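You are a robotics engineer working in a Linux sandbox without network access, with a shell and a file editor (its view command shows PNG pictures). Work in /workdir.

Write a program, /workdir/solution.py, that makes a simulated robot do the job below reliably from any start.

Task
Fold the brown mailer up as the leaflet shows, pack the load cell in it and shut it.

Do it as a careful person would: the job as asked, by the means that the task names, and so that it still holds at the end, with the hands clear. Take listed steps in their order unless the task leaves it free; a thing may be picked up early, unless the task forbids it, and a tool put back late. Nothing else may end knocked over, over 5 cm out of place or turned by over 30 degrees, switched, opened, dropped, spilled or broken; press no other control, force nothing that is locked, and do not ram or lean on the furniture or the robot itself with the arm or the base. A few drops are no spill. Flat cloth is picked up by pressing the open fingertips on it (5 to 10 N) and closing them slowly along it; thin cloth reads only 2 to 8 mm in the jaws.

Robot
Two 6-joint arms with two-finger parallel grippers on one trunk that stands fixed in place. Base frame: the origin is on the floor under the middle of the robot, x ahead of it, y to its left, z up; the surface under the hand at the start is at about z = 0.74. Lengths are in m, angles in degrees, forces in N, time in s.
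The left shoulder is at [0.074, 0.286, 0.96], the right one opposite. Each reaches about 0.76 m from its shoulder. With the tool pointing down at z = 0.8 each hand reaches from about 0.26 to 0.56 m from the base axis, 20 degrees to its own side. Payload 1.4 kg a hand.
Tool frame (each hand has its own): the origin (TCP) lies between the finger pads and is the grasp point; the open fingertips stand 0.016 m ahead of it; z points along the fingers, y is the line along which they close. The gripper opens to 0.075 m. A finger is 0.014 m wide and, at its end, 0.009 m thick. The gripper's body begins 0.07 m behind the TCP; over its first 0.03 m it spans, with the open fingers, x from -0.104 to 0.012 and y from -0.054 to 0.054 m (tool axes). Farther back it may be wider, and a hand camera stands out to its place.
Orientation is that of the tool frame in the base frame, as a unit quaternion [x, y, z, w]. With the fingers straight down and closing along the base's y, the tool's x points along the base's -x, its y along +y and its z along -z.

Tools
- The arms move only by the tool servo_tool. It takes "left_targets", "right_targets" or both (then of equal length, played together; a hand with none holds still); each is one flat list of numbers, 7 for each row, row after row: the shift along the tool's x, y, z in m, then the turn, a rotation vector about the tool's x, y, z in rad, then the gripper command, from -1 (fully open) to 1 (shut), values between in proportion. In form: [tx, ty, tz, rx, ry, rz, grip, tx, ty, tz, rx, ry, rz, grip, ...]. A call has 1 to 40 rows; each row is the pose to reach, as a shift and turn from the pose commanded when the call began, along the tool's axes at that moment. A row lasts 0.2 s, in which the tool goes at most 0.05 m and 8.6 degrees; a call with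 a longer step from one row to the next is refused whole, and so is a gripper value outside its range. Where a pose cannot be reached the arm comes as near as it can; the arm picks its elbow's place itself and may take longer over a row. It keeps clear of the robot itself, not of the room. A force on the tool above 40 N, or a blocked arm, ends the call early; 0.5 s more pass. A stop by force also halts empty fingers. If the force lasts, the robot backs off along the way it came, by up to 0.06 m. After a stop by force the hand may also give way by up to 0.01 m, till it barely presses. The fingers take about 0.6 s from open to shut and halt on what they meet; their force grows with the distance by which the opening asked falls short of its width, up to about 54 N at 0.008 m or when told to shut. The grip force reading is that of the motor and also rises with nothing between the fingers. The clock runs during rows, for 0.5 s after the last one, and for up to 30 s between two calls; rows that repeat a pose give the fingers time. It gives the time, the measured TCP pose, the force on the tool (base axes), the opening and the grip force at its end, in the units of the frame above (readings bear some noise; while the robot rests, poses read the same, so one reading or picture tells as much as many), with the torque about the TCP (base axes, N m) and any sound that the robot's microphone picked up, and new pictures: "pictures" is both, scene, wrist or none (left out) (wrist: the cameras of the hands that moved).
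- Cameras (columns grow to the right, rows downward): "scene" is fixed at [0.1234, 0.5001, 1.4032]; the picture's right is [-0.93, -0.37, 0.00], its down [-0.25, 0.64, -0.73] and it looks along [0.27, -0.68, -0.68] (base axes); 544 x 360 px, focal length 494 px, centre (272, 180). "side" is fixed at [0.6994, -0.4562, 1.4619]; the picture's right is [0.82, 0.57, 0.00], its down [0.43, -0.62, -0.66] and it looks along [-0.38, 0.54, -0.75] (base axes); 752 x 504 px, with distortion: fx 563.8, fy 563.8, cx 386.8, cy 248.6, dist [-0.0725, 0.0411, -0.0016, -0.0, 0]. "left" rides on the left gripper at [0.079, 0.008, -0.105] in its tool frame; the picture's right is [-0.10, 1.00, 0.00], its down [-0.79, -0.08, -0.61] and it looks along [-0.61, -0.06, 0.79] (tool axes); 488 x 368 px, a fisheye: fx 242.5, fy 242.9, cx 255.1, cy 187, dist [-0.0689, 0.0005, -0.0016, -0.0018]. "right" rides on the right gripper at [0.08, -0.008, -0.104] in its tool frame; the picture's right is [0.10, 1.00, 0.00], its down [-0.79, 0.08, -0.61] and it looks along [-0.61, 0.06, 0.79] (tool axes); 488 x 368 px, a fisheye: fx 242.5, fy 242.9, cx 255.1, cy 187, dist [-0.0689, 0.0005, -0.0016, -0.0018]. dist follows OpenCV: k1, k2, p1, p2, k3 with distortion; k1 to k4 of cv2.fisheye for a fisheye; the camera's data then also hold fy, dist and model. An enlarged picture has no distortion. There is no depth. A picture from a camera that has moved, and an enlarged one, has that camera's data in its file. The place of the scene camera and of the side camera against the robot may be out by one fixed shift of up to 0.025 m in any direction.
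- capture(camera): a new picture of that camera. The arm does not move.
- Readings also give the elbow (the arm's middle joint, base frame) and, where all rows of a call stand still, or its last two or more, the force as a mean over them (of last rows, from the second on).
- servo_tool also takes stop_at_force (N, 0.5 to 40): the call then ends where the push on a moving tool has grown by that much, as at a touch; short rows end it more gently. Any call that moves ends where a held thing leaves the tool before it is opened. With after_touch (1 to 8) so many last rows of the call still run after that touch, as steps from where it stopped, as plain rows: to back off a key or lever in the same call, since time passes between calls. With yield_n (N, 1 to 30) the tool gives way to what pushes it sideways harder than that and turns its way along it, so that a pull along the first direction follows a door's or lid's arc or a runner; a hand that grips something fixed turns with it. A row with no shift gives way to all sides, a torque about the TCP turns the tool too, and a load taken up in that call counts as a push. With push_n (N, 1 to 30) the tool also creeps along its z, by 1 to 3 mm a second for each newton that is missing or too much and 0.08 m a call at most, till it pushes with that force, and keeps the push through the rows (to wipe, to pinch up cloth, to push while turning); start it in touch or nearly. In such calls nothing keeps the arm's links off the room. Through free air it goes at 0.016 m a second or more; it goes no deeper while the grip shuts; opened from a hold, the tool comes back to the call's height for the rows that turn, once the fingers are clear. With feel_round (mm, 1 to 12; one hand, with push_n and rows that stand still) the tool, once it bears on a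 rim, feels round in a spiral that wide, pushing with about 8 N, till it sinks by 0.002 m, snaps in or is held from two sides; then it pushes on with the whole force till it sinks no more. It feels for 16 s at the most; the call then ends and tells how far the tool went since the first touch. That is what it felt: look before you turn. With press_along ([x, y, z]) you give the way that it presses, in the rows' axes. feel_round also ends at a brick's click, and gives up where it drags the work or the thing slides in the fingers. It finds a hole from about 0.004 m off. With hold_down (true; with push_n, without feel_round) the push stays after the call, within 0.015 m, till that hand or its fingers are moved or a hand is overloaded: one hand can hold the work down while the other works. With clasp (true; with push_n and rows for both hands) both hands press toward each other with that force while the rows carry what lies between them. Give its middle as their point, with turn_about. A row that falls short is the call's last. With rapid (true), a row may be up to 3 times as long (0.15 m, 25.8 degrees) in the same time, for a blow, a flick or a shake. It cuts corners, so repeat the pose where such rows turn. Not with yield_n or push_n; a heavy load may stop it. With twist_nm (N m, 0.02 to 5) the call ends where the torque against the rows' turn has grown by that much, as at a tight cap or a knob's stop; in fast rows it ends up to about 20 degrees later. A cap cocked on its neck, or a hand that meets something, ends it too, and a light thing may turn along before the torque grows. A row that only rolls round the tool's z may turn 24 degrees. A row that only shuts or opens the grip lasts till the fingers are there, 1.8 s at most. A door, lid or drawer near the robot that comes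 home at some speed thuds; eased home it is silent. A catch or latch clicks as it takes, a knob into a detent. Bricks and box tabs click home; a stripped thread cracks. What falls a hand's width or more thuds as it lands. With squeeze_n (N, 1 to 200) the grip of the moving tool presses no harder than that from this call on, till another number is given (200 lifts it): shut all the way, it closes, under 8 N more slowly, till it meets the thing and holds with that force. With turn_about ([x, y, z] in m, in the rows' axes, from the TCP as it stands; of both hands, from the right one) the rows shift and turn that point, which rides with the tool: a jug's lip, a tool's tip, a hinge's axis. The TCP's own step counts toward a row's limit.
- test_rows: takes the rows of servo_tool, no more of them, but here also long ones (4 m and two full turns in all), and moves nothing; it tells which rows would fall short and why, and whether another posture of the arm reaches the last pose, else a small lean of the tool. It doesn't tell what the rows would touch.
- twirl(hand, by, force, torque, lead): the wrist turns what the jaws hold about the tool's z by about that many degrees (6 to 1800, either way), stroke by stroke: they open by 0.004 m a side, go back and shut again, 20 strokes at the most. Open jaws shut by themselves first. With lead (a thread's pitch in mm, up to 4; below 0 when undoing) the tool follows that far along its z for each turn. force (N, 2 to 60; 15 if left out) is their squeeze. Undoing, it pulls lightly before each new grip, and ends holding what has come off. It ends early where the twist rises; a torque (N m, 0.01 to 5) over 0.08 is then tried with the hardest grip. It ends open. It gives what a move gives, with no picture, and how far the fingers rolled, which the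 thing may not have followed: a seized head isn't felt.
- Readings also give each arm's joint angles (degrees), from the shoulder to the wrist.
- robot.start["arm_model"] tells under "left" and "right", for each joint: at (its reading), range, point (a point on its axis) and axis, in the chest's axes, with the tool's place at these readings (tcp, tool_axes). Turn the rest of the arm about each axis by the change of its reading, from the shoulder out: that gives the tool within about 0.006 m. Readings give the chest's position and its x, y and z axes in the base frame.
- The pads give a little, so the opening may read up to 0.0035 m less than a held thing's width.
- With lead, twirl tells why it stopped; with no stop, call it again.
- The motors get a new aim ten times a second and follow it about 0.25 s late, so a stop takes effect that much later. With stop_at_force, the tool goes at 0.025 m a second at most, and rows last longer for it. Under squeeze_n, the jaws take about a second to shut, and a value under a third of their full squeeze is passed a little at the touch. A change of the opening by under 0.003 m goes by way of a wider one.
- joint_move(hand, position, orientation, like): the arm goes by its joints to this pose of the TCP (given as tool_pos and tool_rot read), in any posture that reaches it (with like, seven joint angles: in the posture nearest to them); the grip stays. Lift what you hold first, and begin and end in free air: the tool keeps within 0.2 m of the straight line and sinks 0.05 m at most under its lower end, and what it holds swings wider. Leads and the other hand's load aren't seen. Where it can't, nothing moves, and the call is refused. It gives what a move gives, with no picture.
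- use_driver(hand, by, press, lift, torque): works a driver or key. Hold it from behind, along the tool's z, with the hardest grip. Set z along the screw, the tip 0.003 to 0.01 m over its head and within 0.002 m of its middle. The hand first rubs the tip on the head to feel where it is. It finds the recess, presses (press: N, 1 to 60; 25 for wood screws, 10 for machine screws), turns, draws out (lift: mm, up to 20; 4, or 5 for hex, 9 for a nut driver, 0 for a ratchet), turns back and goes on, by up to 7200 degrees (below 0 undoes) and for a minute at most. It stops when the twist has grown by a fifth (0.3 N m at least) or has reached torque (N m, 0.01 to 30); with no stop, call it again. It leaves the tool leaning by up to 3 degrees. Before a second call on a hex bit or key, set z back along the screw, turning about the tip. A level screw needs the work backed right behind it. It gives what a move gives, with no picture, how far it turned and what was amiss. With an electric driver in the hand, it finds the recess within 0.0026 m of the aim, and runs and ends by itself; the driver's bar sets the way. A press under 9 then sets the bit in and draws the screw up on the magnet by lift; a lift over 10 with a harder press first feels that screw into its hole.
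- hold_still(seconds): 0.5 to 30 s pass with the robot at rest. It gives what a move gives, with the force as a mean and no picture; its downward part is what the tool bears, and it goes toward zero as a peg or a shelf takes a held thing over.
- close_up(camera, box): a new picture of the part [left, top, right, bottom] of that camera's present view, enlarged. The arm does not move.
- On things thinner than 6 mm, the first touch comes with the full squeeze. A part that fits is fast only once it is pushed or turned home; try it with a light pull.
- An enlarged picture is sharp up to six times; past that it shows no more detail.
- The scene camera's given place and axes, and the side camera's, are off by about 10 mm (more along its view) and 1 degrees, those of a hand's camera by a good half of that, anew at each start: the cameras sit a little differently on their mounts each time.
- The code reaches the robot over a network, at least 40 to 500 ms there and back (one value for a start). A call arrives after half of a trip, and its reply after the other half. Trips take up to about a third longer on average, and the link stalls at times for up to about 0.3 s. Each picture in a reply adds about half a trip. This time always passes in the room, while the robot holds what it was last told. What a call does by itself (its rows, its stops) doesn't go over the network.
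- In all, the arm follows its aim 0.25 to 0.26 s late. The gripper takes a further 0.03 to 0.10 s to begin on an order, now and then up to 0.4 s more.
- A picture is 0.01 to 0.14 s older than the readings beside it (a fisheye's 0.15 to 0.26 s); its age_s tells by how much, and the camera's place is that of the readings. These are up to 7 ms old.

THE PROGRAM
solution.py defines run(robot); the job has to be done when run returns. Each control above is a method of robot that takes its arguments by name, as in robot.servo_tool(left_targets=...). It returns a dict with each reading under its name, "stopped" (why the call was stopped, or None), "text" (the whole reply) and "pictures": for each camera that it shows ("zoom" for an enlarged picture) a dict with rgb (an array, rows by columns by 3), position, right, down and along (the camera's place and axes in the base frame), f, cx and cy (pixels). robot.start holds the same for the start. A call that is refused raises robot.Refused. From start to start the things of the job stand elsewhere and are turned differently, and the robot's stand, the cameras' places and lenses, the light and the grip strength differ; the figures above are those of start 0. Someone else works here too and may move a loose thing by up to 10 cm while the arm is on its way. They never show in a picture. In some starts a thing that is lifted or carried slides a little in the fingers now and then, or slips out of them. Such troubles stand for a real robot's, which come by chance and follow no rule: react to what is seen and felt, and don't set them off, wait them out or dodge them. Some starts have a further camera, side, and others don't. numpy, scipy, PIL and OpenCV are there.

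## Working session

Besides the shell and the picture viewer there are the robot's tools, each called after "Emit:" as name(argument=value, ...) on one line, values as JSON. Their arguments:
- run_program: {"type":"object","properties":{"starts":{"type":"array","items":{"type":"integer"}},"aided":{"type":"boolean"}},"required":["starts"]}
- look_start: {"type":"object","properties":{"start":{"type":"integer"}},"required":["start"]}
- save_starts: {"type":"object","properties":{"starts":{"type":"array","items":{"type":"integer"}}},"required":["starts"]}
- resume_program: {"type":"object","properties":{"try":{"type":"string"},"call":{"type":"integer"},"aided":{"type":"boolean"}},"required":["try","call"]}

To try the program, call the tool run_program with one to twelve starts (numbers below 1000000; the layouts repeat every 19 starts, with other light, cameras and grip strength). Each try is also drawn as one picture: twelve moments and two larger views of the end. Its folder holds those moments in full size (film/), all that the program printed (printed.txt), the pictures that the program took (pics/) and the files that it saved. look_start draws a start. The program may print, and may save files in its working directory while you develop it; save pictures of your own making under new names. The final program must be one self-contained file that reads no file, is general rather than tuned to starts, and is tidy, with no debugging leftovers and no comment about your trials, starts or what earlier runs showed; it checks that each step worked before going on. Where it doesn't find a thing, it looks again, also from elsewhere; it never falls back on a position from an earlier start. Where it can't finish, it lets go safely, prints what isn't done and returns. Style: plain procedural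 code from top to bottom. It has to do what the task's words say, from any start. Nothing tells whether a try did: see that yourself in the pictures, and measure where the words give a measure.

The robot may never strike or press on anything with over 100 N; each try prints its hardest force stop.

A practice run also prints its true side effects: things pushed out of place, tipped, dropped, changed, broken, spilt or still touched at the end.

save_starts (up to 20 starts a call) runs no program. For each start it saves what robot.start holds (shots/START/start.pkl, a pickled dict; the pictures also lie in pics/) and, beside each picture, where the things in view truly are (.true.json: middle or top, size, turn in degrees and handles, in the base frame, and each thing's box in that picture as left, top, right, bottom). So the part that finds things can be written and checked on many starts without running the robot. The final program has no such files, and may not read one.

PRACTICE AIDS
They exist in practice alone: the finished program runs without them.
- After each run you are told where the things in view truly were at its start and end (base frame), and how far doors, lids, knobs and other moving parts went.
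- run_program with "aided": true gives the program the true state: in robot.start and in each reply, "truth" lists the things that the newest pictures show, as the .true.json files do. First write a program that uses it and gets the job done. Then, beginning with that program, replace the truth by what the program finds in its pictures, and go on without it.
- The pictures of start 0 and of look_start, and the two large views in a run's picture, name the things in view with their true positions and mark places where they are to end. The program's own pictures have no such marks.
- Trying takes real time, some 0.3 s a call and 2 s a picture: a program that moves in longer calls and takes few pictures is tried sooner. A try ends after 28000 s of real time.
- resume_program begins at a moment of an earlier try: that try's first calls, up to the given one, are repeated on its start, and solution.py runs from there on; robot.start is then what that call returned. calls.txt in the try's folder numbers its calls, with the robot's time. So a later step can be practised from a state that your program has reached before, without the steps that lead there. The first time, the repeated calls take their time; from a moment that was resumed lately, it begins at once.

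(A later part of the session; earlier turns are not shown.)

```bash
cd /workdir && cat src/p3.py
```

```text
# ---------------------------------------------------------------- key poses

END = np.array([0, 0, 17.5])        # between the fingertips
X, Y, Z = np.eye(3)
FLOOR_PLAN = on_table(0, 0, 0)
NUDGES = [spin(2 * unit(np.array(axis))) for axis in product((-1, 0, 1), repeat=3)]
DECK = np.array([[0, 0, 860]]), np.array([[207, 410, 25]])      # the robot's own deck, as a box
DECK_EDGES = np.array(list(product([207], range(-410, 411, 20), (835, 885))))


def key(place, turn, point=END, gap=0, push=(0, 0, 0), frame=None):
    """A point of the tool at a place in the mailer's frame, with the hand's turn, its gap and its push."""
    return {'frame': S['mailer'] if frame is None else frame, 'place': np.array(place, float), 'turn': turn,
            'point': np.array(point, float), 'gap': gap, 'push': np.array(push, float)}


def vary(k, by=(0, 0, 0), **changes):
    return {**k, 'place': k['place'] + by, **changes}


def eased(k, by=(0, 0, 0), **changes):
    return vary(k, by, push=np.zeros(3), **changes)


def backed(k, distance, up=0):
    return eased(k, up * Z - distance * k['turn'][:, 2])


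def key_pose(k):
    return k['frame'] @ pose(k['place'] - k['turn'] @ k['point'], k['turn'])


def lean(camera, towards, by):
    """Fingers down and the camera at one azimuth; then the hand leant over towards another."""
    return rz(towards) @ ry(by) @ rz(camera - towards) @ rx(180)


def tip(turn, way, gap=0, finger=None):
    """The point of the fingertips that leads that way; with finger, of the finger on that side alone."""
    x, y, _ = np.tanh(8 * turn.T @ way)
    if finger is None:
        return np.array([7 * x, (gap / 2 + 7.5) * y, END[2]])
    return np.array([7 * x, np.sign(turn[:, 1] @ finger) * (gap / 2 + 3.75) + 3.75 * y, END[2]])


def on_panel(name, x, y, angles, off=0):
    """A point of the flat blank's underside, or that far off it, as it lies now; and the way it folds."""
    frame = panel_frames(angles)[name]
    return apply(frame, [x, y, -CARD / 2 - off]), frame[:3, 2]


def touch(name, x, y, angles, turn, off=0, force=0, gap=0, finger=None):
    place, way = on_panel(name, x, y, angles, off)
    return key(place, turn, tip(turn, way, gap, finger), gap, force * way)


def fingertips(hand, point=END):
    return apply(inv(S['mailer']) @ tool_pose(hand), point)


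def joints_for(hand, k):
    """The joint angles to ask for, so that the soft arm comes to this key and pushes as it says; and their margin."""
    q, margin = inverse(hand, key_pose(k))
    if k['push'].any():
        q = q + np.degrees(jacobian(hand, q, k['point']).T @ k['frame'][:3, :3] @ k['push'] / STIFFNESS)
    q = q - S['offsets'][hand]
    return q, min(margin + 3, inverse(hand, forward(hand, q))[1], (q - LIMITS[:, 0]).min(), (LIMITS[:, 1] - q).min())


def command(hand, k):
    """The pose to ask for at this key. At the edge of the arm's reach, the hand is turned as little as will do."""
    for _ in range(12):
        q, margin = joints_for(hand, k)
        if margin > 2:
            return forward(hand, q)
        k = max((vary(k, turn=turn @ k['turn']) for turn in NUDGES), key=lambda trial: joints_for(hand, trial)[1])
    raise Trouble(f'the {hand} hand cannot reach')


def leeway(hand, k):
    """The least room that the arm has at this key: to its limits, the deck, the table and what stands there."""
    tool, area = key_pose(k), S['area']
    q, margin = joints_for(hand, k)
    if margin < -4:
        return 3 * margin
    corners = hand_corners(tool, k['gap'])
    every, body = corners.reshape(-1, 3), corners[10:].reshape(-1, 3)
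    _, y, height = (body - TABLE * Z).T
    beyond_tape = np.maximum(height - 190, (height - (area['tape'] - 50 - y)) / 1.4)
    leaflet = area['far'] + 0.3 * (every[:, 2] - TABLE) - every[:, 0]
    deck = [min(box_distance(hand_corners(there, k['gap']).reshape(-1, 3), *DECK),
                box_distance(apply(inv(there), DECK_EDGES), *hand_boxes(k['gap'])))
            for there in (tool, forward(hand, q))]
    return min(3 * margin, *deck, height.min() + 5, beyond_tape.min() + 10, leaflet.min())


def room_beside(hand, k):
    """The distance from this key's hand to the other hand and to the mailer."""
    tool, other = key_pose(k), OTHER[hand]
    places, _, owners = COARSE_RIM
    card = place_points(placed_panels(S['mailer'], S['angles']), places, owners)
    theirs = hand_corners(tool_pose(other), opening(other)).reshape(-1, 3)
    mine = hand_corners(tool, k['gap']).reshape(-1, 3)
    return min(box_distance(apply(inv(tool), np.r_[card, theirs]), *hand_boxes(k['gap'])),
               box_distance(apply(inv(tool_pose(other)), mine), *hand_boxes(opening(other))))


def room_for(hand, keys):
    return min(leeway(hand, k) for k in keys)


# ---------------------------------------------------------------- motion

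def note(reply):
    S['reply'] = reply
    return reply


def set_aim(hand, aim):
    """Go to this pose by the joints, which also settles what the commanded pose is after a stop."""
    try:
        note(S['robot'].joint_move(hand=hand, position=(aim[:3, 3] / 1000).tolist(),
                                   orientation=Rotation.from_matrix(aim[:3, :3]).as_quat().tolist()))
        S['aim'][hand] = aim
    except S['robot'].Refused:
        S['aim'][hand] = reading(hand)


def play(paths, pictures='none', **options):
    """Run a list of (pose, gap) rows for each hand named."""
    length = max(map(len, paths.values()))
    paths = {hand: rows + rows[-1:] * (length - len(rows)) for hand, rows in paths.items()}
    count, targets = min(length, 40), {}
    for hand, rows in paths.items():
        steps = [(inv(S['aim'][hand]) @ aim, gap) for aim, gap in rows[:count]]
        targets[hand + '_targets'] = [float(x) for step, gap in steps for x in (
            *step[:3, 3] / 1000, *np.radians(spin_of(step[:3, :3])), np.clip(1 - gap / 37.5, -1, 1))]
    try:
        reply = note(S['robot'].servo_tool(pictures=pictures if count == length else 'none', **targets, **options))
    except S['robot'].Refused as refusal:
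        raise Trouble(f'a move was refused: {refusal}')
    stop = reply['stopped']
    if stop and 'left the tool' not in stop:        # card that gives way in the jaws is told as a lost hold
        for hand in HANDS:
            S['gap'][hand] = opening(hand)
            set_aim(hand, reading(hand))
        raise Trouble(stop)
    done = int(stop.split('row ')[1].split()[0]) if stop else count
    for hand, rows in paths.items():
        S['aim'][hand], S['gap'][hand] = rows[done - 1]
    for hand in HANDS:
        if stop or any(name.startswith(hand) and 'out of reach' in name for name in reply):
            set_aim(hand, S['aim'][hand])
    done -= bool(stop)
    if done < length:
        return play({hand: rows[done:] for hand, rows in paths.items()}, pictures, **options)
    return reply


def straight_rows(hand, keys, step=30, turn=7, hold=0):
    rows, start, gap = [], S['aim'][hand], S['gap'][hand]
    for k in keys:
        goal = command(hand, k)
        shift, swing = goal[:3, 3] - start[:3, 3], spin_of(start[:3, :3].T @ goal[:3, :3])
        count = max(1, int(np.ceil(max(norm(shift) / step, norm(swing) / turn))))
        rows += [(pose(start[:3, 3] + u * shift, start[:3, :3] @ spin(u * swing)), gap + u * (k['gap'] - gap))
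                 for u in np.arange(1, count + 1) / count]
        start, gap = goal, k['gap']
    return rows + rows[-1:] * hold


def move(hand, *keys, step=30, turn=7, hold=0, **options):
    return play({hand: straight_rows(hand, keys, step, turn, hold)}, **options)


def move_both(keys, step=30, turn=7, hold=0, **options):
    return play({hand: straight_rows(hand, [k], step, turn, hold) for hand, k in keys.items()}, **options)


def travel(hand, k, hold=1, **options):
    """Through free air, with all joints turning evenly; the path is raised where it would sink."""
    start, goal = S['aim'][hand], command(hand, k)
    a, b = inverse(hand, start)[0], inverse(hand, goal)[0]
    rows, last = [], start
    for u in np.linspace(0, 1, 201):
        here = forward(hand, a + u * (b - a)) if u < 1 else goal
        here[2, 3] = max(here[2, 3], start[2, 3] + u * (goal[2, 3] - start[2, 3]))
        change = inv(last) @ here
        if u == 1 or norm(change[:3, 3]) > 36 or np.trace(change[:3, :3]) < 1 + 2 * cos(6.5):
            rows.append((here, k['gap']))
            last = here
    return play({hand: rows + rows[-1:] * hold}, **options)


def wait(seconds):
    note(S['robot'].hold_still(seconds=seconds))


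def park_key(hand):
    return key((280, -300 * SIDE[hand], 250), lean(180, 0, 0), END, 75, frame=FLOOR_PLAN)


def park(hand):
    travel(hand, park_key(hand), 0, squeeze_n=200)


def pinch_shut(hand, k, what, squeeze=45):
    """Close the fingers at this key and make sure that one sheet of card is between them."""
    move(hand, eased(k, gap=0), hold=1, squeeze_n=squeeze)
    if not 0.7 < opening(hand) < 4.5:
        raise Trouble(f'the {hand} hand missed the {what}')


def stand_back():
    """Open the fingers a little, draw them out along their own length and take both hands away."""
    S['holds'].clear()
    for hand in HANDS:
        try:
            k = key((0, 0, 0), np.eye(3), (0, 0, 0), min(opening(hand) + 20, 75), frame=tool_pose(hand))
            if k['frame'][2, 3] < TABLE + 190:
                move(hand, k, hold=2, squeeze_n=200)
                out = backed(k, 60)
                move(hand, out, step=15)
                move(hand, vary(out, k['frame'][2, :3] * 60))
            park(hand)
        except Trouble:
            set_aim(hand, key_pose(park_key(hand)))


# ---------------------------------------------------------------- looking

def towards_shoulder(hand, place):
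    return azimuth(shoulder(hand)[:2] - place[:2])


def sight_keys(hand, target, options, least=25):
    """Of these (camera, towards, by, distance), those from which the hand can look at a place on the table."""
    home = towards_shoulder(hand, target)
    for camera, towards, by, distance in options:
        point = S['mounts'][hand][:3, 3] + distance * np.array([-sin(22), 0, cos(22)])
        k = key(target - TABLE * Z, lean(home + camera, home + towards, by), point, 75, frame=FLOOR_PLAN)
        if leeway(hand, k) > least and (S['mailer'] is None or room_beside(hand, k) > 35):
            yield k


def snapshot(hand, k):
    return make_view(hand, travel(hand, k, 3, pictures='wrist', squeeze_n=200)['pictures'][hand])


def expect(spread, **angles):
    """Note the angles that creases should now have, and how far off they may be."""
    S['angles'].update(angles)
    S['unsure'].update(dict.fromkeys(angles, spread))


def look(hand, slack=10):
    """Measure the mailer's pose and its doubtful creases with this hand's camera."""
    s = SIDE[hand]
    spreads = {**{name: 6 for name in ('front', 'back', 'lid') if S['angles'][name]}, **S['unsure']}
    target = apply(S['mailer'], [0, 10, 35 if S['angles']['back'] > 30 else 0])
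    options = [(s * camera, s * towards, by, distance) for distance in (280, 330, 390)
               for camera, towards in ((40, 10), (10, 10), (40, 40), (-30, -10), (-70, 0), (80, 0))
               for by in (12, 25, 0, 40)]
    seen = []
    for k in sight_keys(hand, target, options):
        if len(seen) == 3:
            break
        if any(norm(key_pose(k)[:3, 3] - place) < 45 for place in seen):
            continue
        seen.append(key_pose(k)[:3, 3])
        view = snapshot(hand, k)
        for reach in (slack, 40):
            frame, angles = rough_fit(view, S['mailer'], S['angles'], spreads, reach)
            frame, angles, share = fine_fit(view, frame, angles, list(spreads))
            if share > 0.6:
                S.update(mailer=on_table(*planar(frame)), angles=angles, unsure={})
                return view
    raise Trouble('the mailer cannot be made out')


def survey():
    """Raise the hands, and find the blank and the free part of the table."""
    for hand in HANDS:
        k = key((0, 0, 0), np.eye(3), (0, 0, 0), 75, frame=reading(hand))
        move(hand, backed(k, max(TABLE + 250 - k['frame'][2, 3], 0)))
        park(hand)
        set_aim(hand, S['aim'][hand])
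    for inwards, by in ((0, 0), (110, 10), (60, 25)):
        views = [snapshot(hand, vary(park_key(hand), (3 * by, SIDE[hand] * inwards, 0), turn=lean(180, 180, by)))
                 for hand in HANDS]
        frame, share = max((find_blank([view]) for view in views), key=lambda found: found[1])
        area = find_work_area(views)
        if share > 0.55 and area:
            S.update(mailer=frame, area=area)
            return
    raise Trouble('the blank is not in sight')


def spread_out(hand, keys, count):
    """So many of these keys, as unlike in the arm's joints as can be, in an order that keeps moves short."""
    joints = np.array([inverse(hand, key_pose(k))[0] for k in keys]) * [2, 2, 2, 1, 1, 0.6]
    chosen = [0]
    while len(chosen) < min(count, len(keys)):
        chosen.append(norm(joints[:, None] - joints[chosen], axis=2).min(1).argmax())
    return [keys[i] for i in sorted(chosen, key=lambda i: joints[i, 5])]


def find_fingertip(grey, guess):
    left, top = np.round(guess).astype(int) - [30, 32]
    window = cv2.resize(grey[top:top + 80, left:left + 60], None, fx=4, fy=4, interpolation=cv2.INTER_CUBIC)
    threshold = (np.percentile(window[-40:], 15) + np.percentile(window[:100], 40)) / 2
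    _, labels, stats, _ = cv2.connectedComponentsWithStats(np.uint8(window < threshold))
    rows, columns = np.nonzero(labels == 1 + stats[1:, cv2.CC_STAT_AREA].argmax())
    return np.array([columns[rows < rows.min() + 6].mean() + 0.5, rows.min() + 0.5]) / 4 - 0.5 + [left, top]


def solve_calibration(sightings):
    """Joint offsets and camera mounts with which all views agree on one blank that lies on the table."""
    open_tips = np.array([[5, -38.5, 16], [5, 38.5, 16]])
    lenses, tips = {view['hand']: view['lens'] for view, _ in sightings}, {}
    for hand in HANDS:
        grey = np.median([view['grey'] for view, _ in sightings if view['hand'] == hand], 0)
        guesses = project(lenses[hand], apply(inv(S['stated mounts'][hand]), open_tips))
        tips[hand] = np.array([find_fingertip(grey, guess) for guess in guesses])
    spread = np.array([30, 30, 6] + ([2] * 6 + [6, 6, 9] + [0.6] * 3) * 2)

    def unpack(v):
        parts = dict(zip(HANDS, v[3:].reshape(2, 12)))
        return (S['mailer'] @ pose([v[0], v[1], 0], rz(v[2])), {hand: parts[hand][:6] for hand in HANDS},
                {hand: S['stated mounts'][hand] @ twist(parts[hand][6:]) for hand in HANDS})

    def residuals(v):
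        frame, offsets, mounts = unpack(v)
        errors = []
        for view, seen in sightings:
            tool = forward(view['hand'], view['joints'] + offsets[view['hand']])
            error, end = tool @ mounts[view['hand']] @ seen @ inv(frame), apply(tool, END)
            errors += [*(apply(error, end) - end), *spin_of(error[:3, :3]) * 4]
        for hand in HANDS:
            errors += list(3 * (project(lenses[hand], apply(inv(mounts[hand]), open_tips)) - tips[hand]).ravel())
        return np.r_[errors, 0.7 * v / spread]

    result = least_squares(residuals, np.zeros(27), loss='soft_l1', f_scale=1.5, x_scale=spread)
    return *unpack(result.x), abs(result.fun[:6 * len(sightings)]).max()


def calibrate():
    """Use the flat blank as a target, to learn how far joints and cameras are from what they read."""
    options = [(towards + camera, towards, by, distance) for distance, camera, towards, by in
               product((260, 320), (0, -50, 50), (0, -45, 45), (10, -5, 25, 40))]
    sightings = []
    for hand, count in (('left', 6), ('right', 6), ('left', 1)):
        park(OTHER[hand])
        keys = list(sight_keys(hand, apply(S['mailer'], [0, 35, 0]), options))
        for k in spread_out(hand, keys, count) if keys else []:
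            view = snapshot(hand, k)
            frame, _, share = fine_fit(view, find_blank([view])[0], {}, [], level=False)
            if share > 0.75:
                sightings.append((view, inv(camera_pose(view)) @ frame))
                S['mailer'] = on_table(*planar(frame))
    views = [view for view, _ in sightings]
    if any(sum(view['hand'] == hand for view in views) < 4 for hand in HANDS):
        raise Trouble('too few good views of the blank')
    frame, offsets, mounts, worst = solve_calibration(sightings)
    if worst > 8:
        raise Trouble('the views of the blank do not agree')
    S.update(mailer=frame, offsets=offsets, mounts=mounts)
    S['area'] = find_work_area(views) or S['area']
    S['cell'] = find_disc(views, cell_ground(), CELL_HEIGHT)[0]


def cell_ground():
    area, xs, ys = S['area'], GRID[:, 0, 0], GRID[0, :, 1]
    return GRID[(xs > area['near']) & (xs < area['far'])][:, (ys > area['tape'] - 100) & (ys < area['left'])]


def look_for_cell(hand, floor=0):
    """Find the cell's top from close by; if it is not where it was, search the table and look again."""
    height = floor + CELL_HEIGHT
    options = [(camera, 0, by, distance) for distance in (230, 290, 350) for by in (0, 12, 25, 40)
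               for camera in (0, 45, -45, 90, -90)]
    near = np.mgrid[-70:71, -70:71].transpose(1, 2, 0)
    middle = np.array([(S['area']['near'] + S['area']['far']) / 2, S['area']['tape'] + 60])
    for overview in (False, False, True, False):
        place = middle if overview else S['cell']
        k = next(sight_keys(hand, np.r_[place, TABLE + height], options[40:] if overview else options), None)
        if k is None:
            continue
        view = snapshot(hand, k)
        spot, score = find_disc([view], place + near, height)
        if score > 0.6 and norm(spot - place) < 25:
            S['cell'] = spot
            return
        S['cell'] = find_disc([view], cell_ground(), height)[0]
    raise Trouble('the load cell is not in sight')
```

```bash
cd /workdir && sed -n 1,420p src/p4.py
```

```text
# ---------------------------------------------------------------- making room

def outline_on_table(frame):
    places, _, owners = COARSE_RIM
    points = place_points(placed_panels(frame, S['angles']), places, owners)
    return points[points[:, 2] < TABLE + 70, :2]


def kept_clear(frame):
    """The nearest pose at which the mailer lies on the table, clear of the leaflet, the tape and the cell."""
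    area, frame = S['area'], frame.copy()
    for _ in range(40):
        outline = outline_on_table(frame)
        push = np.array([min(area['far'] - 20 - outline[:, 0].max(), 0),
                         max(area['tape'] - 20 - outline[:, 1].min(), 0)], float)
        push += [max(area['near'] + 70 - frame[0, 3], 0), min(area['left'] - 70 - frame[1, 3], 0)]
        push += unit(frame[:2, 3] - S['cell']) * max(55 - norm(outline - S['cell'], axis=1).min(), 0)
        if norm(push) < 1:
            break
        frame[:2, 3] += unit(push) * min(norm(push), 10)
    return frame


def bench():
    """Where the mailer is folded: within reach of both hands, with room for the right one beside it."""
    area = S['area']
    return on_table(415, max(area['tape'] + 260, 40), -89)


def cell_key(place, turn, gap, frame=FLOOR_PLAN):
    return key(place, turn, (0, 0, 2), gap, frame=frame)


def carry_cell(hand, route, headings):
    """Pick the cell up and take it along these places of its foot; at the last, the hand leans to one of the headings."""
    start, *route = np.array([[*S['cell'], 0], *route]) + 23 * Z
    end, home = route[-1], towards_shoulder(hand, start)

    def option(place, choices, by):
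        turns = [lean(heading, heading, by) for heading in choices]
        rooms = [min(room_for(hand, [cell_key(place + up, turn, 75) for up in (0 * Z, 100 * Z)]), 15)
                 for turn in turns]
        return max(rooms), turns[np.argmax(rooms)]

    plans = [(option(start, home + np.array([0, 25, -25, 50, -50, 80, -80]), by), option(end, headings, by))
             for by in (35, 25, 45, 15, 52, 5)]
    (_, pick), (_, drop) = max(plans, key=lambda plan: min(plan[0][0], plan[1][0]))
    k = cell_key(start, pick, 75)
    travel(hand, vary(k, 100 * Z))
    move(hand, vary(k, 45 * Z), hold=1)
    move(hand, k, step=10, hold=1)
    move(hand, vary(k, gap=0), hold=2, squeeze_n=30)
    if not 46 < opening(hand) < 66:
        raise Trouble('the load cell was missed')
    k, down = vary(k, gap=0), cell_key(end, drop, 0)
    crossing = [vary(k, u * (route[0] - start) + (1 - u) * 20 * Z, turn=spin(u * spin_of(drop @ pick.T)) @ pick)
                for u in np.linspace(0, 1, 6)]
    move(hand, *crossing, *[vary(down, place=place) for place in route[1:-1]], step=20, hold=2)
    if opening(hand) < 46:
        raise Trouble('the load cell slipped out')
    move(hand, down, step=10, hold=2)
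    down = vary(down, gap=min(opening(hand) + 12, 75))
    move(hand, down, hold=1, squeeze_n=200)
    move(hand, backed(down, 30, 25), backed(down, 40, 70), step=15)
    S['cell'] = end[:2]


def set_cell_aside():
    """Stand the cell in the far corner by the tape, unless it is out of the way already."""
    look_for_cell('right')
    area, (x, y) = S['area'], S['cell']
    corner = np.array([min(area['far'] - 55, 600), area['tape']])
    if x < corner[0] - 25 or y > corner[1] + 25:
        outline = outline_on_table(S['mailer'])
        spots = [corner + shift for shift in ((0, 0), (0, -20), (-20, -20), (0, -40), (-30, -40))]
        spot = max(spots, key=lambda spot: min(norm(outline - spot, axis=1).min(), 45))
        carry_cell('right', [(*spot, 20), (*spot, 0)], towards_shoulder('right', spot) + np.array([0, 25, -25]))
        look_for_cell('right')
    park('right')


# ---------------------------------------------------------------- the front wall

def heel_key(x, y, camera, by, gap, push, span=None):
    """The rear finger on the card at (x, y), and the hand rolled back about it."""
    turn = lean(camera, 90, by)
    point = (0, np.sign(turn[1, 1]) * ((span or gap) / 2 + 7.5), END[2])
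    return key((x, y, CARD), turn, point, gap, push)


def lever_plan(frame):
    """The hand, its place along the front wall and its camera's side with most room to lever the wall up."""
    def room(hand, x, camera):
        keys = [heel_key(x, y, camera, by, 62, -20 * Z) for y, by in ((-30, -3), (-44, 30), (-12, 26))]
        return room_for(hand, [vary(k, frame=frame) for k in keys + [eased(keys[0], 70 * Z)]])

    return max((min(room(*plan), 30), plan) for plan in product(HANDS, (22, -22), (0, 180)))


def slide_within_reach():
    """Drag the flat blank with the closed fingertips towards a place where its front wall can be worked."""
    frames = [kept_clear(pose([x, y, 0]) @ S['mailer']) for x in range(-140, 141, 20) for y in range(-120, 121, 40)]
    goal = max(frames, key=lambda frame: lever_plan(frame)[0] - norm(frame[:3, 3] - S['mailer'][:3, 3]) / 25)
    way = S['mailer'][:3, :3].T @ (goal[:3, 3] - S['mailer'][:3, 3])
    way *= min(1.4, 130 / max(norm(way), 1))

    def stroke(hand, camera, by):
        home = towards_shoulder(hand, S['mailer'][:3, 3]) - planar(S['mailer'])[2]
        turn = lean(home + camera, home, by)
        k = key((0, 35, CARD), turn, tip(turn, -Z))
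        return [vary(k, 70 * Z), k, vary(k, way)]

    hand, camera, by = max(product(HANDS, (0, 60, -60, 100, -100), (10, -10, 25)),
                           key=lambda plan: min(room_for(plan[0], stroke(*plan)), 25))
    above, start, end = stroke(hand, camera, by)
    park(OTHER[hand])
    travel(hand, above)
    move(hand, vary(start, 8 * Z))
    move(hand, start, vary(start, push=-5 * Z), step=8, hold=1)
    push = 2 * unit(way) - 5 * Z
    move(hand, vary(start, push=push), vary(end, push=push), step=15, hold=1)
    here = vary(end, place=fingertips(hand, end['point']) * [1, 1, 0] + CARD * Z)
    move(hand, here, vary(here, 70 * Z), step=20)
    S['mailer'] = S['mailer'] @ pose(0.7 * way)
    look(hand, 25)


def wedge_edge(hand, x, camera, gaps):
    """Squeeze the flat front wall's edge against a finger on its crease, and roll back to lift it."""
    turn = lean(camera, 90, -3.2)
    inwards = np.sign(turn[1, 1])
    k = key((x, -48, 1.9), turn, (0, 19 * inwards, END[2]), 62)
    travel(hand, vary(k, 60 * Z))
    move(hand, vary(k, 8 * Z), hold=1)
    move(hand, k, vary(k, push=-22 * Z), step=8, hold=1)
    move(hand, vary(k, push=-22 * Z, gap=gaps[0]), hold=1, squeeze_n=20)
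    edge = fingertips(hand, (0, -inwards * opening(hand) / 2, END[2]))[1]
    keys = [heel_key(x, edge + max(gap, 42) + 7.5, camera, by, gap, (0, 1, by / 9 - 22), max(gap, 42))
            for by, gap in zip((0, 4, 9, 15, 22, 28, 34, 40), gaps[1:] + gaps[-1:] * 4)]
    keys = keys[:5] + [k for k in keys[5:] if leeway(hand, k) > 3]
    move(hand, *keys, hold=1)
    k = vary(keys[-1], push=-4 * Z, gap=opening(hand) + 12)
    move(hand, k, eased(k, (0, -4, 10)), squeeze_n=200)
    move(hand, eased(k, (0, -4, 40), turn=lean(camera, 90, 20)), eased(k, (0, 10, 70), turn=lean(camera, 90, 8)))
    expect(12, front=15)


def lever_wall(hand, x, camera):
    """With one finger on the base and the other behind the raised edge, roll back and close."""
    def edge(angle):
        return on_panel('front', 0, -92.4, {'front': angle})[0]

    now = S['angles']['front']
    heel, height = edge(now)[1] + 75.5, edge(now)[2] - CARD
    keys = [heel_key(x, heel, camera, 0, 74, -16 * Z)]
    for angle in np.arange(now, 113, 6):
        _, y, z = edge(angle) - [0, heel, CARD]
        by = azimuth([-y, z]) - np.degrees(np.arcsin(height / np.hypot(y, z)))
        k = heel_key(x, heel, camera, by, np.sqrt(y * y + z * z - height ** 2) - 9.5, -16 * Z)
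        if by > 42 or by > 15 and leeway(hand, k) < 3:
            break
        keys.append(k)
        bent, rolled = angle, by
    travel(hand, eased(keys[0], 75 * Z))
    move(hand, eased(keys[0], 45 * Z), hold=1)
    move(hand, eased(keys[0], 7 * Z), step=12)
    move(hand, eased(keys[0]), keys[0], step=8)
    move(hand, *keys[1:], hold=2, squeeze_n=20)
    k = heel_key(x, heel, camera, rolled, 74, -4 * Z)
    move(hand, vary(keys[-1], push=-6 * Z), k, eased(k, 4 * Z), squeeze_n=200)
    move(hand, eased(k, (0, -4, 35), turn=lean(camera, 90, rolled / 2)), eased(k, 80 * Z, turn=lean(camera, 90, 0)))
    expect(14, front=0.5 * bent)


def raise_front_wall():
    """Lever the front wall up until it stays steep enough to be pinched from above."""
    wedges = [(50, 47, 44, 41, 39), (46, 46, 42, 39, 39), (44, 44, 44, 40, 40)]
    looker = None
    for _ in range(16):
        if looker and S['angles']['front'] > 50:
            return
        room, (hand, x, camera) = lever_plan(S['mailer'])
        if room < 8 and looker:
            slide_within_reach()
            looker = 'either'
        elif looker != hand:
            park(OTHER[hand])
            look(hand)
            looker = hand
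        elif S['angles']['front'] < 8:
            wedge_edge(hand, x, camera, wedges[0])
            wedges.append(wedges.pop(0))
            look(hand)
        else:
            lever_wall(hand, x, camera)
            look(hand)
    raise Trouble('the front wall does not come up')


# ---------------------------------------------------------------- holding the mailer by its front wall

def wall_key(grasp, angle, gap=0, force=0, facing=None):
    """Fingers astride the front wall at (x, y) of the blank, tilted along it; facing turns the hand alone."""
    x, y, tilt, side = grasp
    frame = panel_frames({'front': angle if facing is None else facing})['front']
    along, across = frame[:3, :3] @ rz(90 + tilt)[:, 0], side * frame[:3, 2]
    return key(on_panel('front', x, y, {'front': angle}, -CARD / 2)[0],
               np.stack([np.cross(across, along), across, along], 1), END, gap, -force * Z)


def grip_wall(hand, grasp, facing):
    now = S['angles']['front']
    k = wall_key(grasp, now, 30 + 0.5 * max(facing - now - 15, 0), facing=facing)
    travel(hand, backed(k, 50, 50))
    move(hand, backed(k, 30, 10), hold=1)
    move(hand, k, step=8, hold=1)
    pinch_shut(hand, k, 'front wall')


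def carry_plan(goal):
    """The hand and grasp that take the mailer farthest towards the goal, and the keys of that way."""
    start, now = planar(S['mailer']), S['angles']['front']
    change = planar(goal) - start
    short = wrap(change[2])
    grasps = [(x, -66, 0, side) for x in (22, -22) for side in (1, -1)]
    grasps += [(s * x, y, s * tilt, -s) for x, y, tilt in ((28, -72, 25), (31, -80, 45)) for s in (1, -1)]
    best = (-np.inf, None)
    for turn in [short] + [short - 360 * np.sign(short)] * int(abs(short) > 140):
        frames = [kept_clear(on_table(*start + u * np.r_[change[:2], turn])) for u in np.linspace(0, 1, 13)]
        for hand, grasp in product(HANDS, grasps):
            facings = [a for a in now + np.array([10, 20, 30, 40]) if room_for(
                hand, [backed(wall_key(grasp, now, 40, facing=a), *off) for off in ((0, 0), (50, 50))]) > 8]
            keys = []
            for frame in frames if facings else []:
                options = (vary(wall_key(grasp, a, force=1), frame=frame) for a in (88, 78, 98, 68, 108))
                k = next((k for k in options if room_for(hand, [k, backed(k, 60)]) > 8), None)
                if k is None:
                    break
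                keys.append(k)
            if keys:
                left = (13 - len(keys)) / 12
                score = -(abs(turn) + norm(change[:2])) * left - 0.1 * (abs(grasp[2]) + facings[0] + abs(turn))
                if score > best[0]:
                    best = (score, (hand, grasp, facings[0], keys))
    if best[1] is None:
        raise Trouble('no hand reaches the front wall')
    return best[1]


def carry_to(goal):
    """Slide the mailer to this pose by its front wall, taking a new grip where a wrist runs out of turn."""
    looker, goal = None, kept_clear(goal)
    for _ in range(8):
        error = planar(goal) - planar(S['mailer'])
        if norm(error[:2]) < 22 and abs(wrap(error[2])) < 7:
            return
        hand, grasp, facing, keys = carry_plan(goal)
        if hand != looker:
            park(OTHER[hand])
            look(hand)
            looker = hand
            continue
        rest = S['angles']['front']
        grip_wall(hand, grasp, facing)
        move(hand, wall_key(grasp, facing, force=2), *keys, step=20, turn=6, hold=1)
        S['mailer'] = keys[-1]['frame']
        options = (wall_key(grasp, a) for a in rest + np.array([5, 15, 25]))
        k = next((k for k in options if room_for(hand, [k, backed(k, 60)]) > 8), eased(keys[-1]))
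        move(hand, k, turn=5)
        k = vary(k, -5 * Y, gap=44)
        move(hand, k, step=2, squeeze_n=200)
        move(hand, backed(k, 60))
        expect(8, front=max(rest, 53))
        look(hand, 14)
    raise Trouble('the mailer does not come to its place')


def side_grasp(hand, y=-80):
    return 31 * SIDE[hand], y, 48 * SIDE[hand], -SIDE[hand]


def let_go(hand):
    if hand in S['holds']:
        k = eased(S['holds'].pop(hand))
        move(hand, k, hold=1)
        k = vary(k, gap=22)
        move(hand, k, squeeze_n=200)
        move(hand, backed(k, 25), backed(k, 50, 40), backed(k, 70, 90))
        if not S['holds'] and S['angles']['outerL'] < 70:
            expect(12, front=62)


def hold_front(hand, y=-80):
    """Have this hand, leaning to its own side, hold the front wall upright; the other one lets go of it."""
    if hand not in S['holds']:
        look(hand)
        grasp = side_grasp(hand, y)
        grip_wall(hand, grasp, min(max(S['angles']['front'] + 6, 65), 90))
        let_go(OTHER[hand])
        S['holds'][hand] = wall_key(grasp, 90, force=3)
        move(hand, S['holds'][hand], step=8, turn=4, hold=2)
        expect(4, front=90)


# ---------------------------------------------------------------- the back wall

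def behind_lid(radius, angle):
    return key((0, 44 + radius * cos(angle), radius * sin(angle)), lean(180, 90, 62), (0, -7.5, END[2]))


def get_under_lid():
    """Tip the blank up by its front wall, and put the left fingers under the lid's end."""
    under, grasp, rest = lean(180, 90, 50), (-22, -66, 0, 1), S['angles']['front']
    travel('left', key((0, 262, 90), under))
    move('left', key((0, 262, 12), under))
    grip_wall('right', grasp, rest + 8)
    move('right', wall_key(grasp, rest), vary(wall_key(grasp, 30), 18 * Z), turn=4, hold=2)
    move('left', key((0, 192, 14), under), step=20)
    k = wall_key(grasp, rest - 5)
    move('right', k, step=8, turn=4, hold=1)
    move('right', vary(k, gap=30), squeeze_n=200)
    move('right', backed(vary(k, gap=30), 45, 20))


def crease_back_wall():
    """While the right hand pins the base, swing the lid over and press the wall well beyond upright."""
    turn, start = lean(180, -90, 40), S['angles']['back']
    press = key((0, -22, CARD), turn, tip(turn, -Z), 0, -20 * Z)
    if start < 15:
        get_under_lid()
    else:
        travel('left', behind_lid(215, start - 8))
        move('left', behind_lid(190, start - 12), behind_lid(149, start - 12))
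    travel('right', eased(press, (0, -10, 90)))
    move('right', eased(press, 25 * Z), hold=1)
    move('right', eased(press), press, step=8, hold=1)
    swing = [behind_lid(150.5 - angle / 8, angle) for angle in (12, 25, 40, 55, 70, 85, 100, 112) if angle > start - 12]
    down = [behind_lid(*spot) for spot in ((139, 100), (140, 85), (138, 70), (120, 66), (90, 63), (60, 58), (42, 54))]
    over = [touch('back', 0, 86, {'back': angle}, lean(180, 90, by), force=force) for angle, by, force in
            ((70, 60, 2), (85, 55, 3), (100, 50, 3.5), (110, 45, 4), (120, 40, 4), (128, 35, 4))]
    move('left', *swing, step=15, hold=1)
    move('left', *down, *over, step=15, hold=1)
    wait(10)
    move('left', *[eased(k) for k in over[::-1]], backed(over[0], 110))
    park('left')
    move('right', eased(press), backed(press, 20, 40), backed(press, 50, 80))
    expect(10, front=S['angles']['front'], lid=2)
    expect(28, back=66)


def raise_back_wall():
    for _ in range(4):
        if S['angles']['back'] < 45:
            carry_to(on_table(415, np.clip(S['area']['tape'] + 140, 0, 60), 5))
            park('left')
            look('right')
        crease_back_wall()
        look('right')
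        if S['angles']['back'] > 62:
            return
    raise Trouble('the back wall does not stay up')


# ---------------------------------------------------------------- ears and side walls

def side_lean(hand, camera, towards, by):
    """As lean, with the azimuths meant for the right hand and mirrored for the left."""
    return lean(camera, towards, by) if SIDE[hand] > 0 else lean(180 - camera, 180 - towards, by)


def fold_ear(hand, wall):
    s, name = SIDE[hand], wall + 'ear' + TAG[hand]

    def at(angle, off=0, force=0):
        if wall == 'front':
            y, turn = -63, side_lean(hand, -20, -10, 46)
        else:
            y, turn = 68, side_lean(hand, np.interp(angle, [0, 50], [-75, -90]),
                                    np.interp(angle, [10, 60], [0, -60]), 45)
        return touch(name, s * 99, y, {**S['angles'], name: angle}, turn, off, force)

    start = at(0, 12 if wall == 'front' else 18)
    keys = [at(angle, force=1.5) for angle in np.linspace(10, 155, 9)]
    travel(hand, vary(start, (s * 50, 0, 80)))
    move(hand, vary(start, (s * 30, 0, 8)), start)
    move(hand, *keys, step=12, hold=6)
    move(hand, *[eased(k) for k in keys[:2:-2]], eased(keys[3], (s * 40, 0, 40)), eased(keys[3], (s * 50, 0, 80)))
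    expect(34, **{name: 82})


def fold_ears(hand):
    hold_front(OTHER[hand])
    look(hand)
    for _ in range(3):
        walls = [wall for wall in ('back', 'front') if S['angles'][wall + 'ear' + TAG[hand]] < 60]
        if not walls:
            return
        for wall in walls:
            fold_ear(hand, wall)
        look(hand, 5)
    raise Trouble(f'the {hand} ears do not stay in')


def side_turn(hand, outwards, forwards):
    """Fingers closing across the side wall, the hand leant outwards and to the front."""
    return rx(forwards) @ ry(SIDE[hand] * outwards) @ lean(-90, 0, 0)


def side_names(hand):
    return [name + TAG[hand] for name in ('outer', 'top', 'inner')]


def roll_keys(hand):
    """The inner finger takes the side flap up and over; the outer one comes to lie behind the outer wall."""
    s, keys = SIDE[hand], []
    for *bends, outwards, gap, force in (
            (15, 3, 2, 55, 0, 1), (35, 5, 3, 55, 0, 1), (55, 6, 4, 50, 0, 1), (75, 8, 5, 45, 0, 1),
            (90, 12, 8, 40, 10, 2), (90, 35, 10, 40, 30, 3), (90, 60, 10, 40, 45, 3),
            (90, 85, 10, 40, None, 3), (90, 100, 12, 38, None, 4)):
        angles, turn = dict(zip(side_names(hand), bends)), side_turn(hand, outwards, 30 * min(1, bends[0] / 75))
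```

```bash
cd /workdir && sed -n 421,816p src/p4.py
```

```text
        place, way = on_panel('inner' + TAG[hand], s * 162, -6, angles)
        if gap is None:
            gap = (74.6 - s * place[0]) / cos(outwards) - abs(tip(turn, way, 0, -s * X)[1])
        keys.append(key(place, turn, tip(turn, way, gap, -s * X), gap, force * way))
    return keys


def lift_side(hand):
    """Bring the side flap upright; to get under a flat one, the holding hand tips the mailer."""
    s, other, keys = SIDE[hand], OTHER[hand], roll_keys(hand)
    held, turn = S['holds'][other], keys[0]['turn']
    outer, top, inner = (S['angles'][name] for name in side_names(hand))
    if outer < 20:
        k = key((s * 205, -8, 4), turn, tip(turn, -Z))
        travel(hand, vary(k, (s * 10, 0, 90)))
        move(hand, k)
        pivot, tilt = -s * 73.2 * X, ry(-s * 8)
        move(other, vary(held, frame=held['frame'] @ pose(pivot - tilt @ pivot, tilt)), hold=1)
        move(hand, vary(k, -s * 39 * X))
        move_both({other: held, hand: keys[0]}, step=10)
    else:
        k = touch('inner' + TAG[hand], s * 162, -6, S['angles'], keys[1]['turn'], 14)
        travel(hand, vary(k, (s * 40, 0, 90)))
        move(hand, vary(k, (s * 40, 0, 10)), k)
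    move(hand, *keys[1 + (outer > 30) + (outer > 55):4], step=15, hold=1)
    return keys


def raise_right_side():
    hold_front('left')
    look('right')
    keys = lift_side('right')
    move('right', keys[4], hold=2)
    move('right', eased(keys[3]), eased(keys[2]), backed(keys[2], 40), backed(keys[2], 40, 70))
    expect(18, outerR=42)
    look('right', 5)
    if S['angles']['outerR'] < 22:
        raise Trouble('the right side wall does not come up')


def side_key(hand, outwards, gap, x, force=0, y=1, z=14, forwards=38):
    """Fingers astride the side wall, the outer one at x."""
    s, turn = SIDE[hand], side_turn(hand, outwards, forwards)
    return key((s * x, y, z), turn, (0, s * np.sign(turn[0, 1]) * gap / 2, END[2]), gap, -force * Z)


def tuck_side(hand):
    """Roll the inner wall over the ears and down, and squeeze it against the outer wall."""
    keys = lift_side(hand)
    move(hand, *keys[4:], step=8, hold=1)
    move(hand, side_key(hand, 28, 46, 76, 2, -3, 13, 32), side_key(hand, 15, 42, 76, 2, -1, 13, 35),
         side_key(hand, 5, 38, 76, 1), step=8, turn=4, hold=2)
    move(hand, side_key(hand, 0, 13, 76), step=4, hold=1)
    move(hand, side_key(hand, 0, 0, 69.7), hold=1, squeeze_n=10)
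    expect(3, **dict(zip(side_names(hand), (90, 85, 95))))
    if not 6 < opening(hand) < 16:
        raise Trouble(f'the {hand} inner wall did not come down')


def pull_back_wall(hand):
    """Draw the lid forward, so that the back ear slides home in the side wall that the other hand squeezes."""
    s, turn = SIDE[hand], side_lean(hand, 0, -15, 60)
    back, lid = S['angles']['back'], S['angles']['lid']

    def at(wall, bend=0, off=0, force=0):
        place, way = on_panel('flap', s * 42, 200, {'back': wall, 'lid': lid + bend}, off)
        return key(place, turn, (0, np.sign(turn[1, 1]) * 37, END[2]), 74, force * way)

    k = at(back, off=10)
    travel(hand, vary(k, (s * 90, 0, 20)))
    move(hand, k)
    move(hand, *[at(wall, force=1) for wall in (65, 75, 83) if wall > back], at(90, 4, force=1),
         at(90, 12, force=1), step=8, hold=3)
    k = at(80, off=10)
    move(hand, k, step=10)
    move(hand, vary(k, (s * 90, 0, 20)))
    expect(16, back=80, lid=lid)
    look(hand, 5)


def seat_tab(hand, frame):
    """Rock the squeezed wall inwards till its tab clicks into the base, then take the fingers off it."""
    s = SIDE[hand]
    place = apply(inv(frame) @ tool_pose(hand), END) * [0, 1, 1] + s * 69.7 * X

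    def rocked(by, force):
        return key(place, side_turn(hand, -by, 38), END, 0, -force * Z, frame)

    clicked = 'heard' in move(hand, rocked(0, 5), step=10, hold=1, squeeze_n=12)
    for by in (7, 10, 13, 16):
        clicked = clicked or 'heard' in move(hand, rocked(by, 5), turn=2, hold=2)
    move(hand, rocked(0, 3), turn=3, hold=1)
    if clicked:
        let_go(OTHER[hand])
    k = vary(side_key(hand, 0, 26 if clicked else 50, 82.7), frame=frame)
    move(hand, rocked(0, 0), hold=1)
    move(hand, k, squeeze_n=200)
    move(hand, vary(k, (0, -10, 50)), step=15)
    move(hand, vary(k, (s * 40, -30, 110)))
    expect(6, front=88)
    expect(5 if clicked else 25, **dict(zip(side_names(hand), (90, 82, 97) if clicked else (60, 45, 70))))
    look(hand)
    if not side_is_locked(hand):
        raise Trouble(f'the {hand} inner wall did not lock')


def side_is_locked(hand):
    outer, top, inner = (S['angles'][name] for name in side_names(hand))
    return outer > 75 and outer + top + inner > 235


def close_left_side():
    hold_front('right')
    look('left')
    frame = S['mailer']
    tuck_side('left')
    let_go('right')
    expect(12, front=82)
    look('right', 5)
    for gap in (0, 11, 14):
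        if S['angles']['back'] < 78:
            move('left', vary(side_key('left', 0, gap, 69.7 + gap / 2), frame=frame))
            pull_back_wall('right')
    hold_front('right')
    seat_tab('left', frame)


def close_right_side():
    hold_front('left', -83)
    look('right')
    tuck_side('right')
    seat_tab('right', S['mailer'])


# ---------------------------------------------------------------- packing

def pack_cell():
    """Stand the cell in the middle of the tray."""
    park('left')
    look_for_cell('right')
    look('right')
    route = apply(S['mailer'], [(165, -10, 20), (135, -10, 68), (0, -2, 68), (0, 4, 55), (0, 4, CARD)]) - TABLE * Z
    carry_cell('right', route, planar(S['mailer'])[2] + np.array([-90, -75, -60, -45, -30]))
    view = look('right')
    spot, score = find_disc([view], S['cell'] + np.mgrid[-70:71, -70:71].transpose(1, 2, 0), CELL_HEIGHT + CARD)
    if score < 0.4 or abs(apply(inv(S['mailer']), [*spot, TABLE])[:2] - [0, 4]).max() > 15:
        raise Trouble('the load cell is not in the tray')


# ---------------------------------------------------------------- the lid

def crease(name, angles, along):
    """A point on a lid panel's crease, the way the unbent panel points from it, and the way it folds."""
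    frame = panel_frames({**angles, name: 0})[name]
    _, point, axis, _ = PANELS[name]
    return apply(frame, point + along * abs(axis)), frame[:3, :3] @ np.cross(Z, axis), frame[:3, 2]


def wing_turn(hand, angles):
    """Fingers pointing in at a wing and closing across the lid, the hand raised a little along the lid."""
    _, out, fold = crease('wing' + TAG[hand], angles, 0)
    up, tilt = np.cross(out, fold), 38 if hand == 'left' else 20
    up *= np.sign(up[2])
    along, down = -out * cos(tilt) - up * sin(tilt), out * sin(tilt) - up * cos(tilt)
    return np.stack([down, np.cross(along, down), along], 1)


def curl_key(name, angles, along, turn, radius, angle, gap, force=0, off=0):
    """The leading finger behind a wing or the flap that is bent this far."""
    point, out, fold = crease(name, angles, along)
    way = cos(angle) * fold - sin(angle) * out
    place = point + radius * (cos(angle) * out + sin(angle) * fold) - (CARD / 2 + off) * way
    return key(place, turn, tip(turn, way, gap, fold), gap, force * way)


def clamp_key(hand, angles, gap, depth=30, off=0):
    """Fingers astride the lid and its doubled wing, the rear one that far behind the lid."""
    turn = wing_turn(hand, angles)
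    point, out, fold = crease('wing' + TAG[hand], angles, 134)
    return key(point - depth * out - (CARD / 2 + off) * fold, turn,
               (0, -np.sign(turn[:, 1] @ fold) * gap / 2, END[2]), gap)


def fold_wing(hand, squeeze):
    """Curl a wing right over and squeeze it flat on the lid; gives the key at which it is held so."""
    s, name, angles = SIDE[hand], 'wing' + TAG[hand], dict(S['angles'])
    turn = wing_turn(hand, angles)
    start = curl_key(name, angles, 136, turn, 30, 0, 0, off=12)
    travel(hand, vary(start, (s * 55, 0, 50)))
    move(hand, vary(start, (s * 30, 0, 5)), hold=1)
    move(hand, start, *[curl_key(name, angles, 136, turn, 30, *stage) for stage in (
        (10, 0, 1), (30, 10, 2.5), (50, 30, 3), (70, 44, 3), (90, 44, 3), (110, 42, 3), (130, 38, 3))],
        step=8, hold=1)
    move(hand, vary(clamp_key(hand, angles, 20), push=-2 * s * X), step=8, hold=1)
    k = clamp_key(hand, angles, 0, off=-CARD)
    move(hand, k, hold=2, squeeze_n=squeeze)
    expect(3, **{name: 170})
    if not 3 < opening(hand) < 9:
        expect(40, **{name: 50})
        raise Trouble(f'the {hand} wing did not fold')
    return k


def leave_wing(hand, k):
    fold = k['turn'][:, 1] * np.sign(-k['turn'][1, 1])
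    k = eased(k, (26 - 4 - CARD) * fold, gap=52)
    move(hand, k, hold=1, squeeze_n=200)
    move(hand, vary(k, SIDE[hand] * 70 * X), step=12)
    move(hand, vary(k, (SIDE[hand] * 100, 0, 50)))
    expect(30, **{'wing' + TAG[hand]: 97})


def flap_turn(forwards):
    return rx(forwards) @ lean(180, 180, 30)


def flap_key(angles, angle, gap=0):
    """The left hand's fingers astride the tuck flap, close to its crease."""
    turn = rx(angles['back'] + angles['lid'] + angle - 90) @ lean(180, 180, 38)
    return key(on_panel('flap', -5, 187.6, {**angles, 'flap': angle}, -CARD / 2)[0], turn, END, gap)


def vee_key(angles, forwards, radius, force):
    """The front finger on the bent flap and the rear one on the lid, so that the flap cannot spring back."""
    turn, bend = flap_turn(forwards), angles['flap']
    point, out, fold = crease('flap', angles, -5)
    way = cos(bend) * fold - sin(bend) * out
    side, rear, front = np.sign(turn[:, 1] @ fold), tip(turn, fold) * X, tip(turn, way) * X
    place = point + radius * (cos(bend) * out + sin(bend) * fold) - CARD / 2 * way + turn @ (rear - front)
    gap = (place - point + CARD / 2 * fold) @ fold / abs(turn[:, 1] @ fold)
    return key(place - side * gap * turn[:, 1], turn, rear + [0, -side * gap / 2, END[2]], gap, force * fold)


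def fold_wings():
    """Fold both wings while the other hand steadies the lid; the right hand stays on its wing."""
    park('right')
    look('left')
    point, out, _ = crease('wingL', S['angles'], 130)
    steady = key(point - 18 * out, wing_turn('left', S['angles']), END, 36)
    travel('left', vary(steady, (-100, 0, 60)))
    move('left', vary(steady, (-70, 0, 10)), hold=1)
    move('left', steady, step=10, hold=1)
    pinch_shut('left', steady, 'lid')
    move('left', vary(steady, gap=0, push=-5 * Z))
    look('right', 5)
    clamp = fold_wing('right', 50)
    move('left', vary(steady, gap=0), hold=1)
    move('left', steady, squeeze_n=200)
    move('left', vary(steady, (-85, 0, 10)), vary(steady, (-110, 0, 60)), step=15)
    move('right', vary(clamp, push=np.array([0, 1, -7])))
    look('left', 5)
    leave_wing('left', fold_wing('left', 15))
    look('left', 5)
    if S['angles']['wingL'] < 75:
        raise Trouble('the left wing does not stay in')
    return clamp


def fold_flap(clamp):
    """Break the flap's crease with the wrist, curl it over, and keep it so between the left hand's fingers."""
    angles = dict(S['angles'])
    now = max(angles['flap'], 0)
    if now < 25:
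        k = flap_key(angles, now, 36)
        travel('left', vary(k, (-110, 0, 25)))
        move('left', vary(k, (-70, 0, 12)), hold=1)
        move('left', k, step=10, hold=1)
        pinch_shut('left', k, 'tuck flap', 50)
        move('left', *[flap_key(angles, angle) for angle in (30, 45, 60, 75)], turn=4, hold=3)
        move('left', flap_key(angles, 55), flap_key(angles, 40), turn=5, hold=1)
        k = flap_key(angles, 40, 36)
        move('left', k, squeeze_n=200)
        move('left', backed(k, 50), backed(k, 50, 20), step=15)
        expect(18, flap=43)
        look('left', 5)
        angles, now = dict(S['angles']), S['angles']['flap']
        if now < 25:
            raise Trouble('the tuck flap did not bend')

    def curled(angle, gap, force, forwards, off=0):
        return curl_key('flap', angles, -5, flap_turn(forwards), 34, angle, gap, force, off)

    start = curled(now, 0, 0, 20, 12)
    travel('left', vary(start, 45 * Z))
    move('left', start, step=15, hold=1)
    for stage in ((now + 8, 10, 3, 20), (55, 30, 5.5, 15), (70, 44, 6, 10), (90, 44, 6, 8), (105, 42, 6, 5)):
        if stage[0] > now:
            k = curled(*stage)
            move_both({'left': k, 'right': vary(clamp, push=np.array([0, -0.6 * k['push'][1], -7]))},
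                      step=10, hold=1)
    move_both({'left': vee_key({**angles, 'flap': 108}, 0, 26, 0), 'right': vary(clamp, push=-7 * Z)},
              step=8, turn=4, hold=2, squeeze_n=30)
    expect(30, flap=60)


def shut_lid():
    """Fold the wings and the flap, swing the lid down so that they enter the tray, and press it home."""
    clamp = fold_wings()
    fold_flap(clamp)
    move('right', eased(clamp), hold=1)
    leave_wing('right', clamp)
    park('right')
    back = S['angles']['back']
    for rise, lid, flap, forwards, radius, force in (
            (0, 20, 112, 0, 26, 2), (0.2, 35, 113, 0, 26, 2.5), (0.6, 48, 112, 5, 26, 3), (1, 60, 107, 15, 22, 3.5),
            (1, 70, 103, 15, 20, 3.5)):
        angles = {'back': back + rise * (90 - back), 'lid': lid, 'flap': flap}
        move('left', vee_key(angles, forwards, radius, force), step=8, turn=4, hold=1)

    def pressed(lid, forwards, gap, force):
        return touch('lid', -5, 152, {'back': 90, 'lid': lid}, flap_turn(forwards), 0, force, gap, Y)

    move('left', pressed(72, 5, 50, 3.5), pressed(72, 0, 60, 3.5), step=8, turn=4, hold=1, squeeze_n=200)
    move('left', pressed(82, 0, 60, 4), pressed(90, 0, 60, 5), pressed(90, 0, 60, 10), step=6, hold=3)
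    k = pressed(90, 0, 60, 0)
    move('left', k, vary(k, 15 * Z), vary(k, (-30, 0, 70)), step=10)
    expect(8, front=82, back=88, wingL=95, wingR=95, flap=88)
    expect(25, lid=92)
    look('left')
    if S['angles']['back'] + S['angles']['lid'] < 172:
        raise Trouble('the lid does not stay shut')


def square_front():
    """With one finger holding the lid down, draw the front wall upright with the other."""
    turn = flap_turn(12)

    def astride(gap, push):
        return key((-28, 2, 48.5), turn, tip(turn, -Z) * X + [0, np.sign(turn[1, 1]) * gap / 2, END[2]], gap, push)

    look('left')
    k = astride(72, (0, 0, 0))
    travel('left', vary(k, 70 * Z))
    move('left', vary(k, 25 * Z), hold=1)
    move('left', k, astride(72, (0, 0, -8)), step=8, hold=1)
    for gap in (56, 50, 46, 42):
        move('left', astride(gap, (0, 2, -8)), hold=1, squeeze_n=14)
    wait(5)
    move('left', astride(66, (0, 0, -6)), hold=1, squeeze_n=200)
    k = astride(66, (0, 0, 0))
    move('left', k, vary(k, 15 * Z), vary(k, (-30, 0, 70)), step=10)
    expect(8, front=88, back=90, lid=92)
    look('left')
    if S['angles']['front'] < 83 or S['angles']['back'] + S['angles']['lid'] < 174:
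        raise Trouble('the box is not square and shut')


# ---------------------------------------------------------------- the job

STEPS = (
    ('find the blank', survey),
    ('calibrate the arms', calibrate),
    ('set the load cell aside', set_cell_aside),
    ('raise the front wall', raise_front_wall),
    ('raise the back wall', raise_back_wall),
    ('turn the mailer to face the robot', lambda: carry_to(bench())),
    ('fold the left ears in', lambda: fold_ears('left')),
    ('fold the right ears in', lambda: fold_ears('right')),
    ('raise the right side wall', raise_right_side),
    ('roll the left side wall over', close_left_side),
    ('roll the right side wall over', close_right_side),
    ('pack the load cell', pack_cell),
    ('shut the lid', shut_lid),
    ('square the front wall', square_front))


def begin(robot):
    pictures = robot.start['pictures']
    S.clear()
    S.update(robot=robot, reply=robot.start, mailer=None, angles=dict.fromkeys(PANELS, 0), unsure={}, holds={})
    S['aim'] = {hand: reading(hand) for hand in HANDS}
    S['gap'] = {hand: opening(hand) for hand in HANDS}
    S['offsets'] = {hand: np.zeros(6) for hand in HANDS}
    S['gains'] = {hand: white_balance(pictures[hand]) for hand in HANDS}
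    S['mounts'] = S['stated mounts'] = {hand: inv(reading(hand)) @ stated_camera(pictures[hand]) for hand in HANDS}


def attempt(name, step):
    for _ in range(3):
        try:
            step()
            return True
        except Trouble as trouble:
            print(f'Trying to {name}: {trouble}.')
            stand_back()
    return False


def run(robot):
    begin(robot)
    for index, (name, step) in enumerate(STEPS):
        if not attempt(name, step):
            print('Not done: ' + '; '.join(name for name, _ in STEPS[index:]) + '.')
            return
    stand_back()
    print('The mailer is folded, packed and shut.')
```

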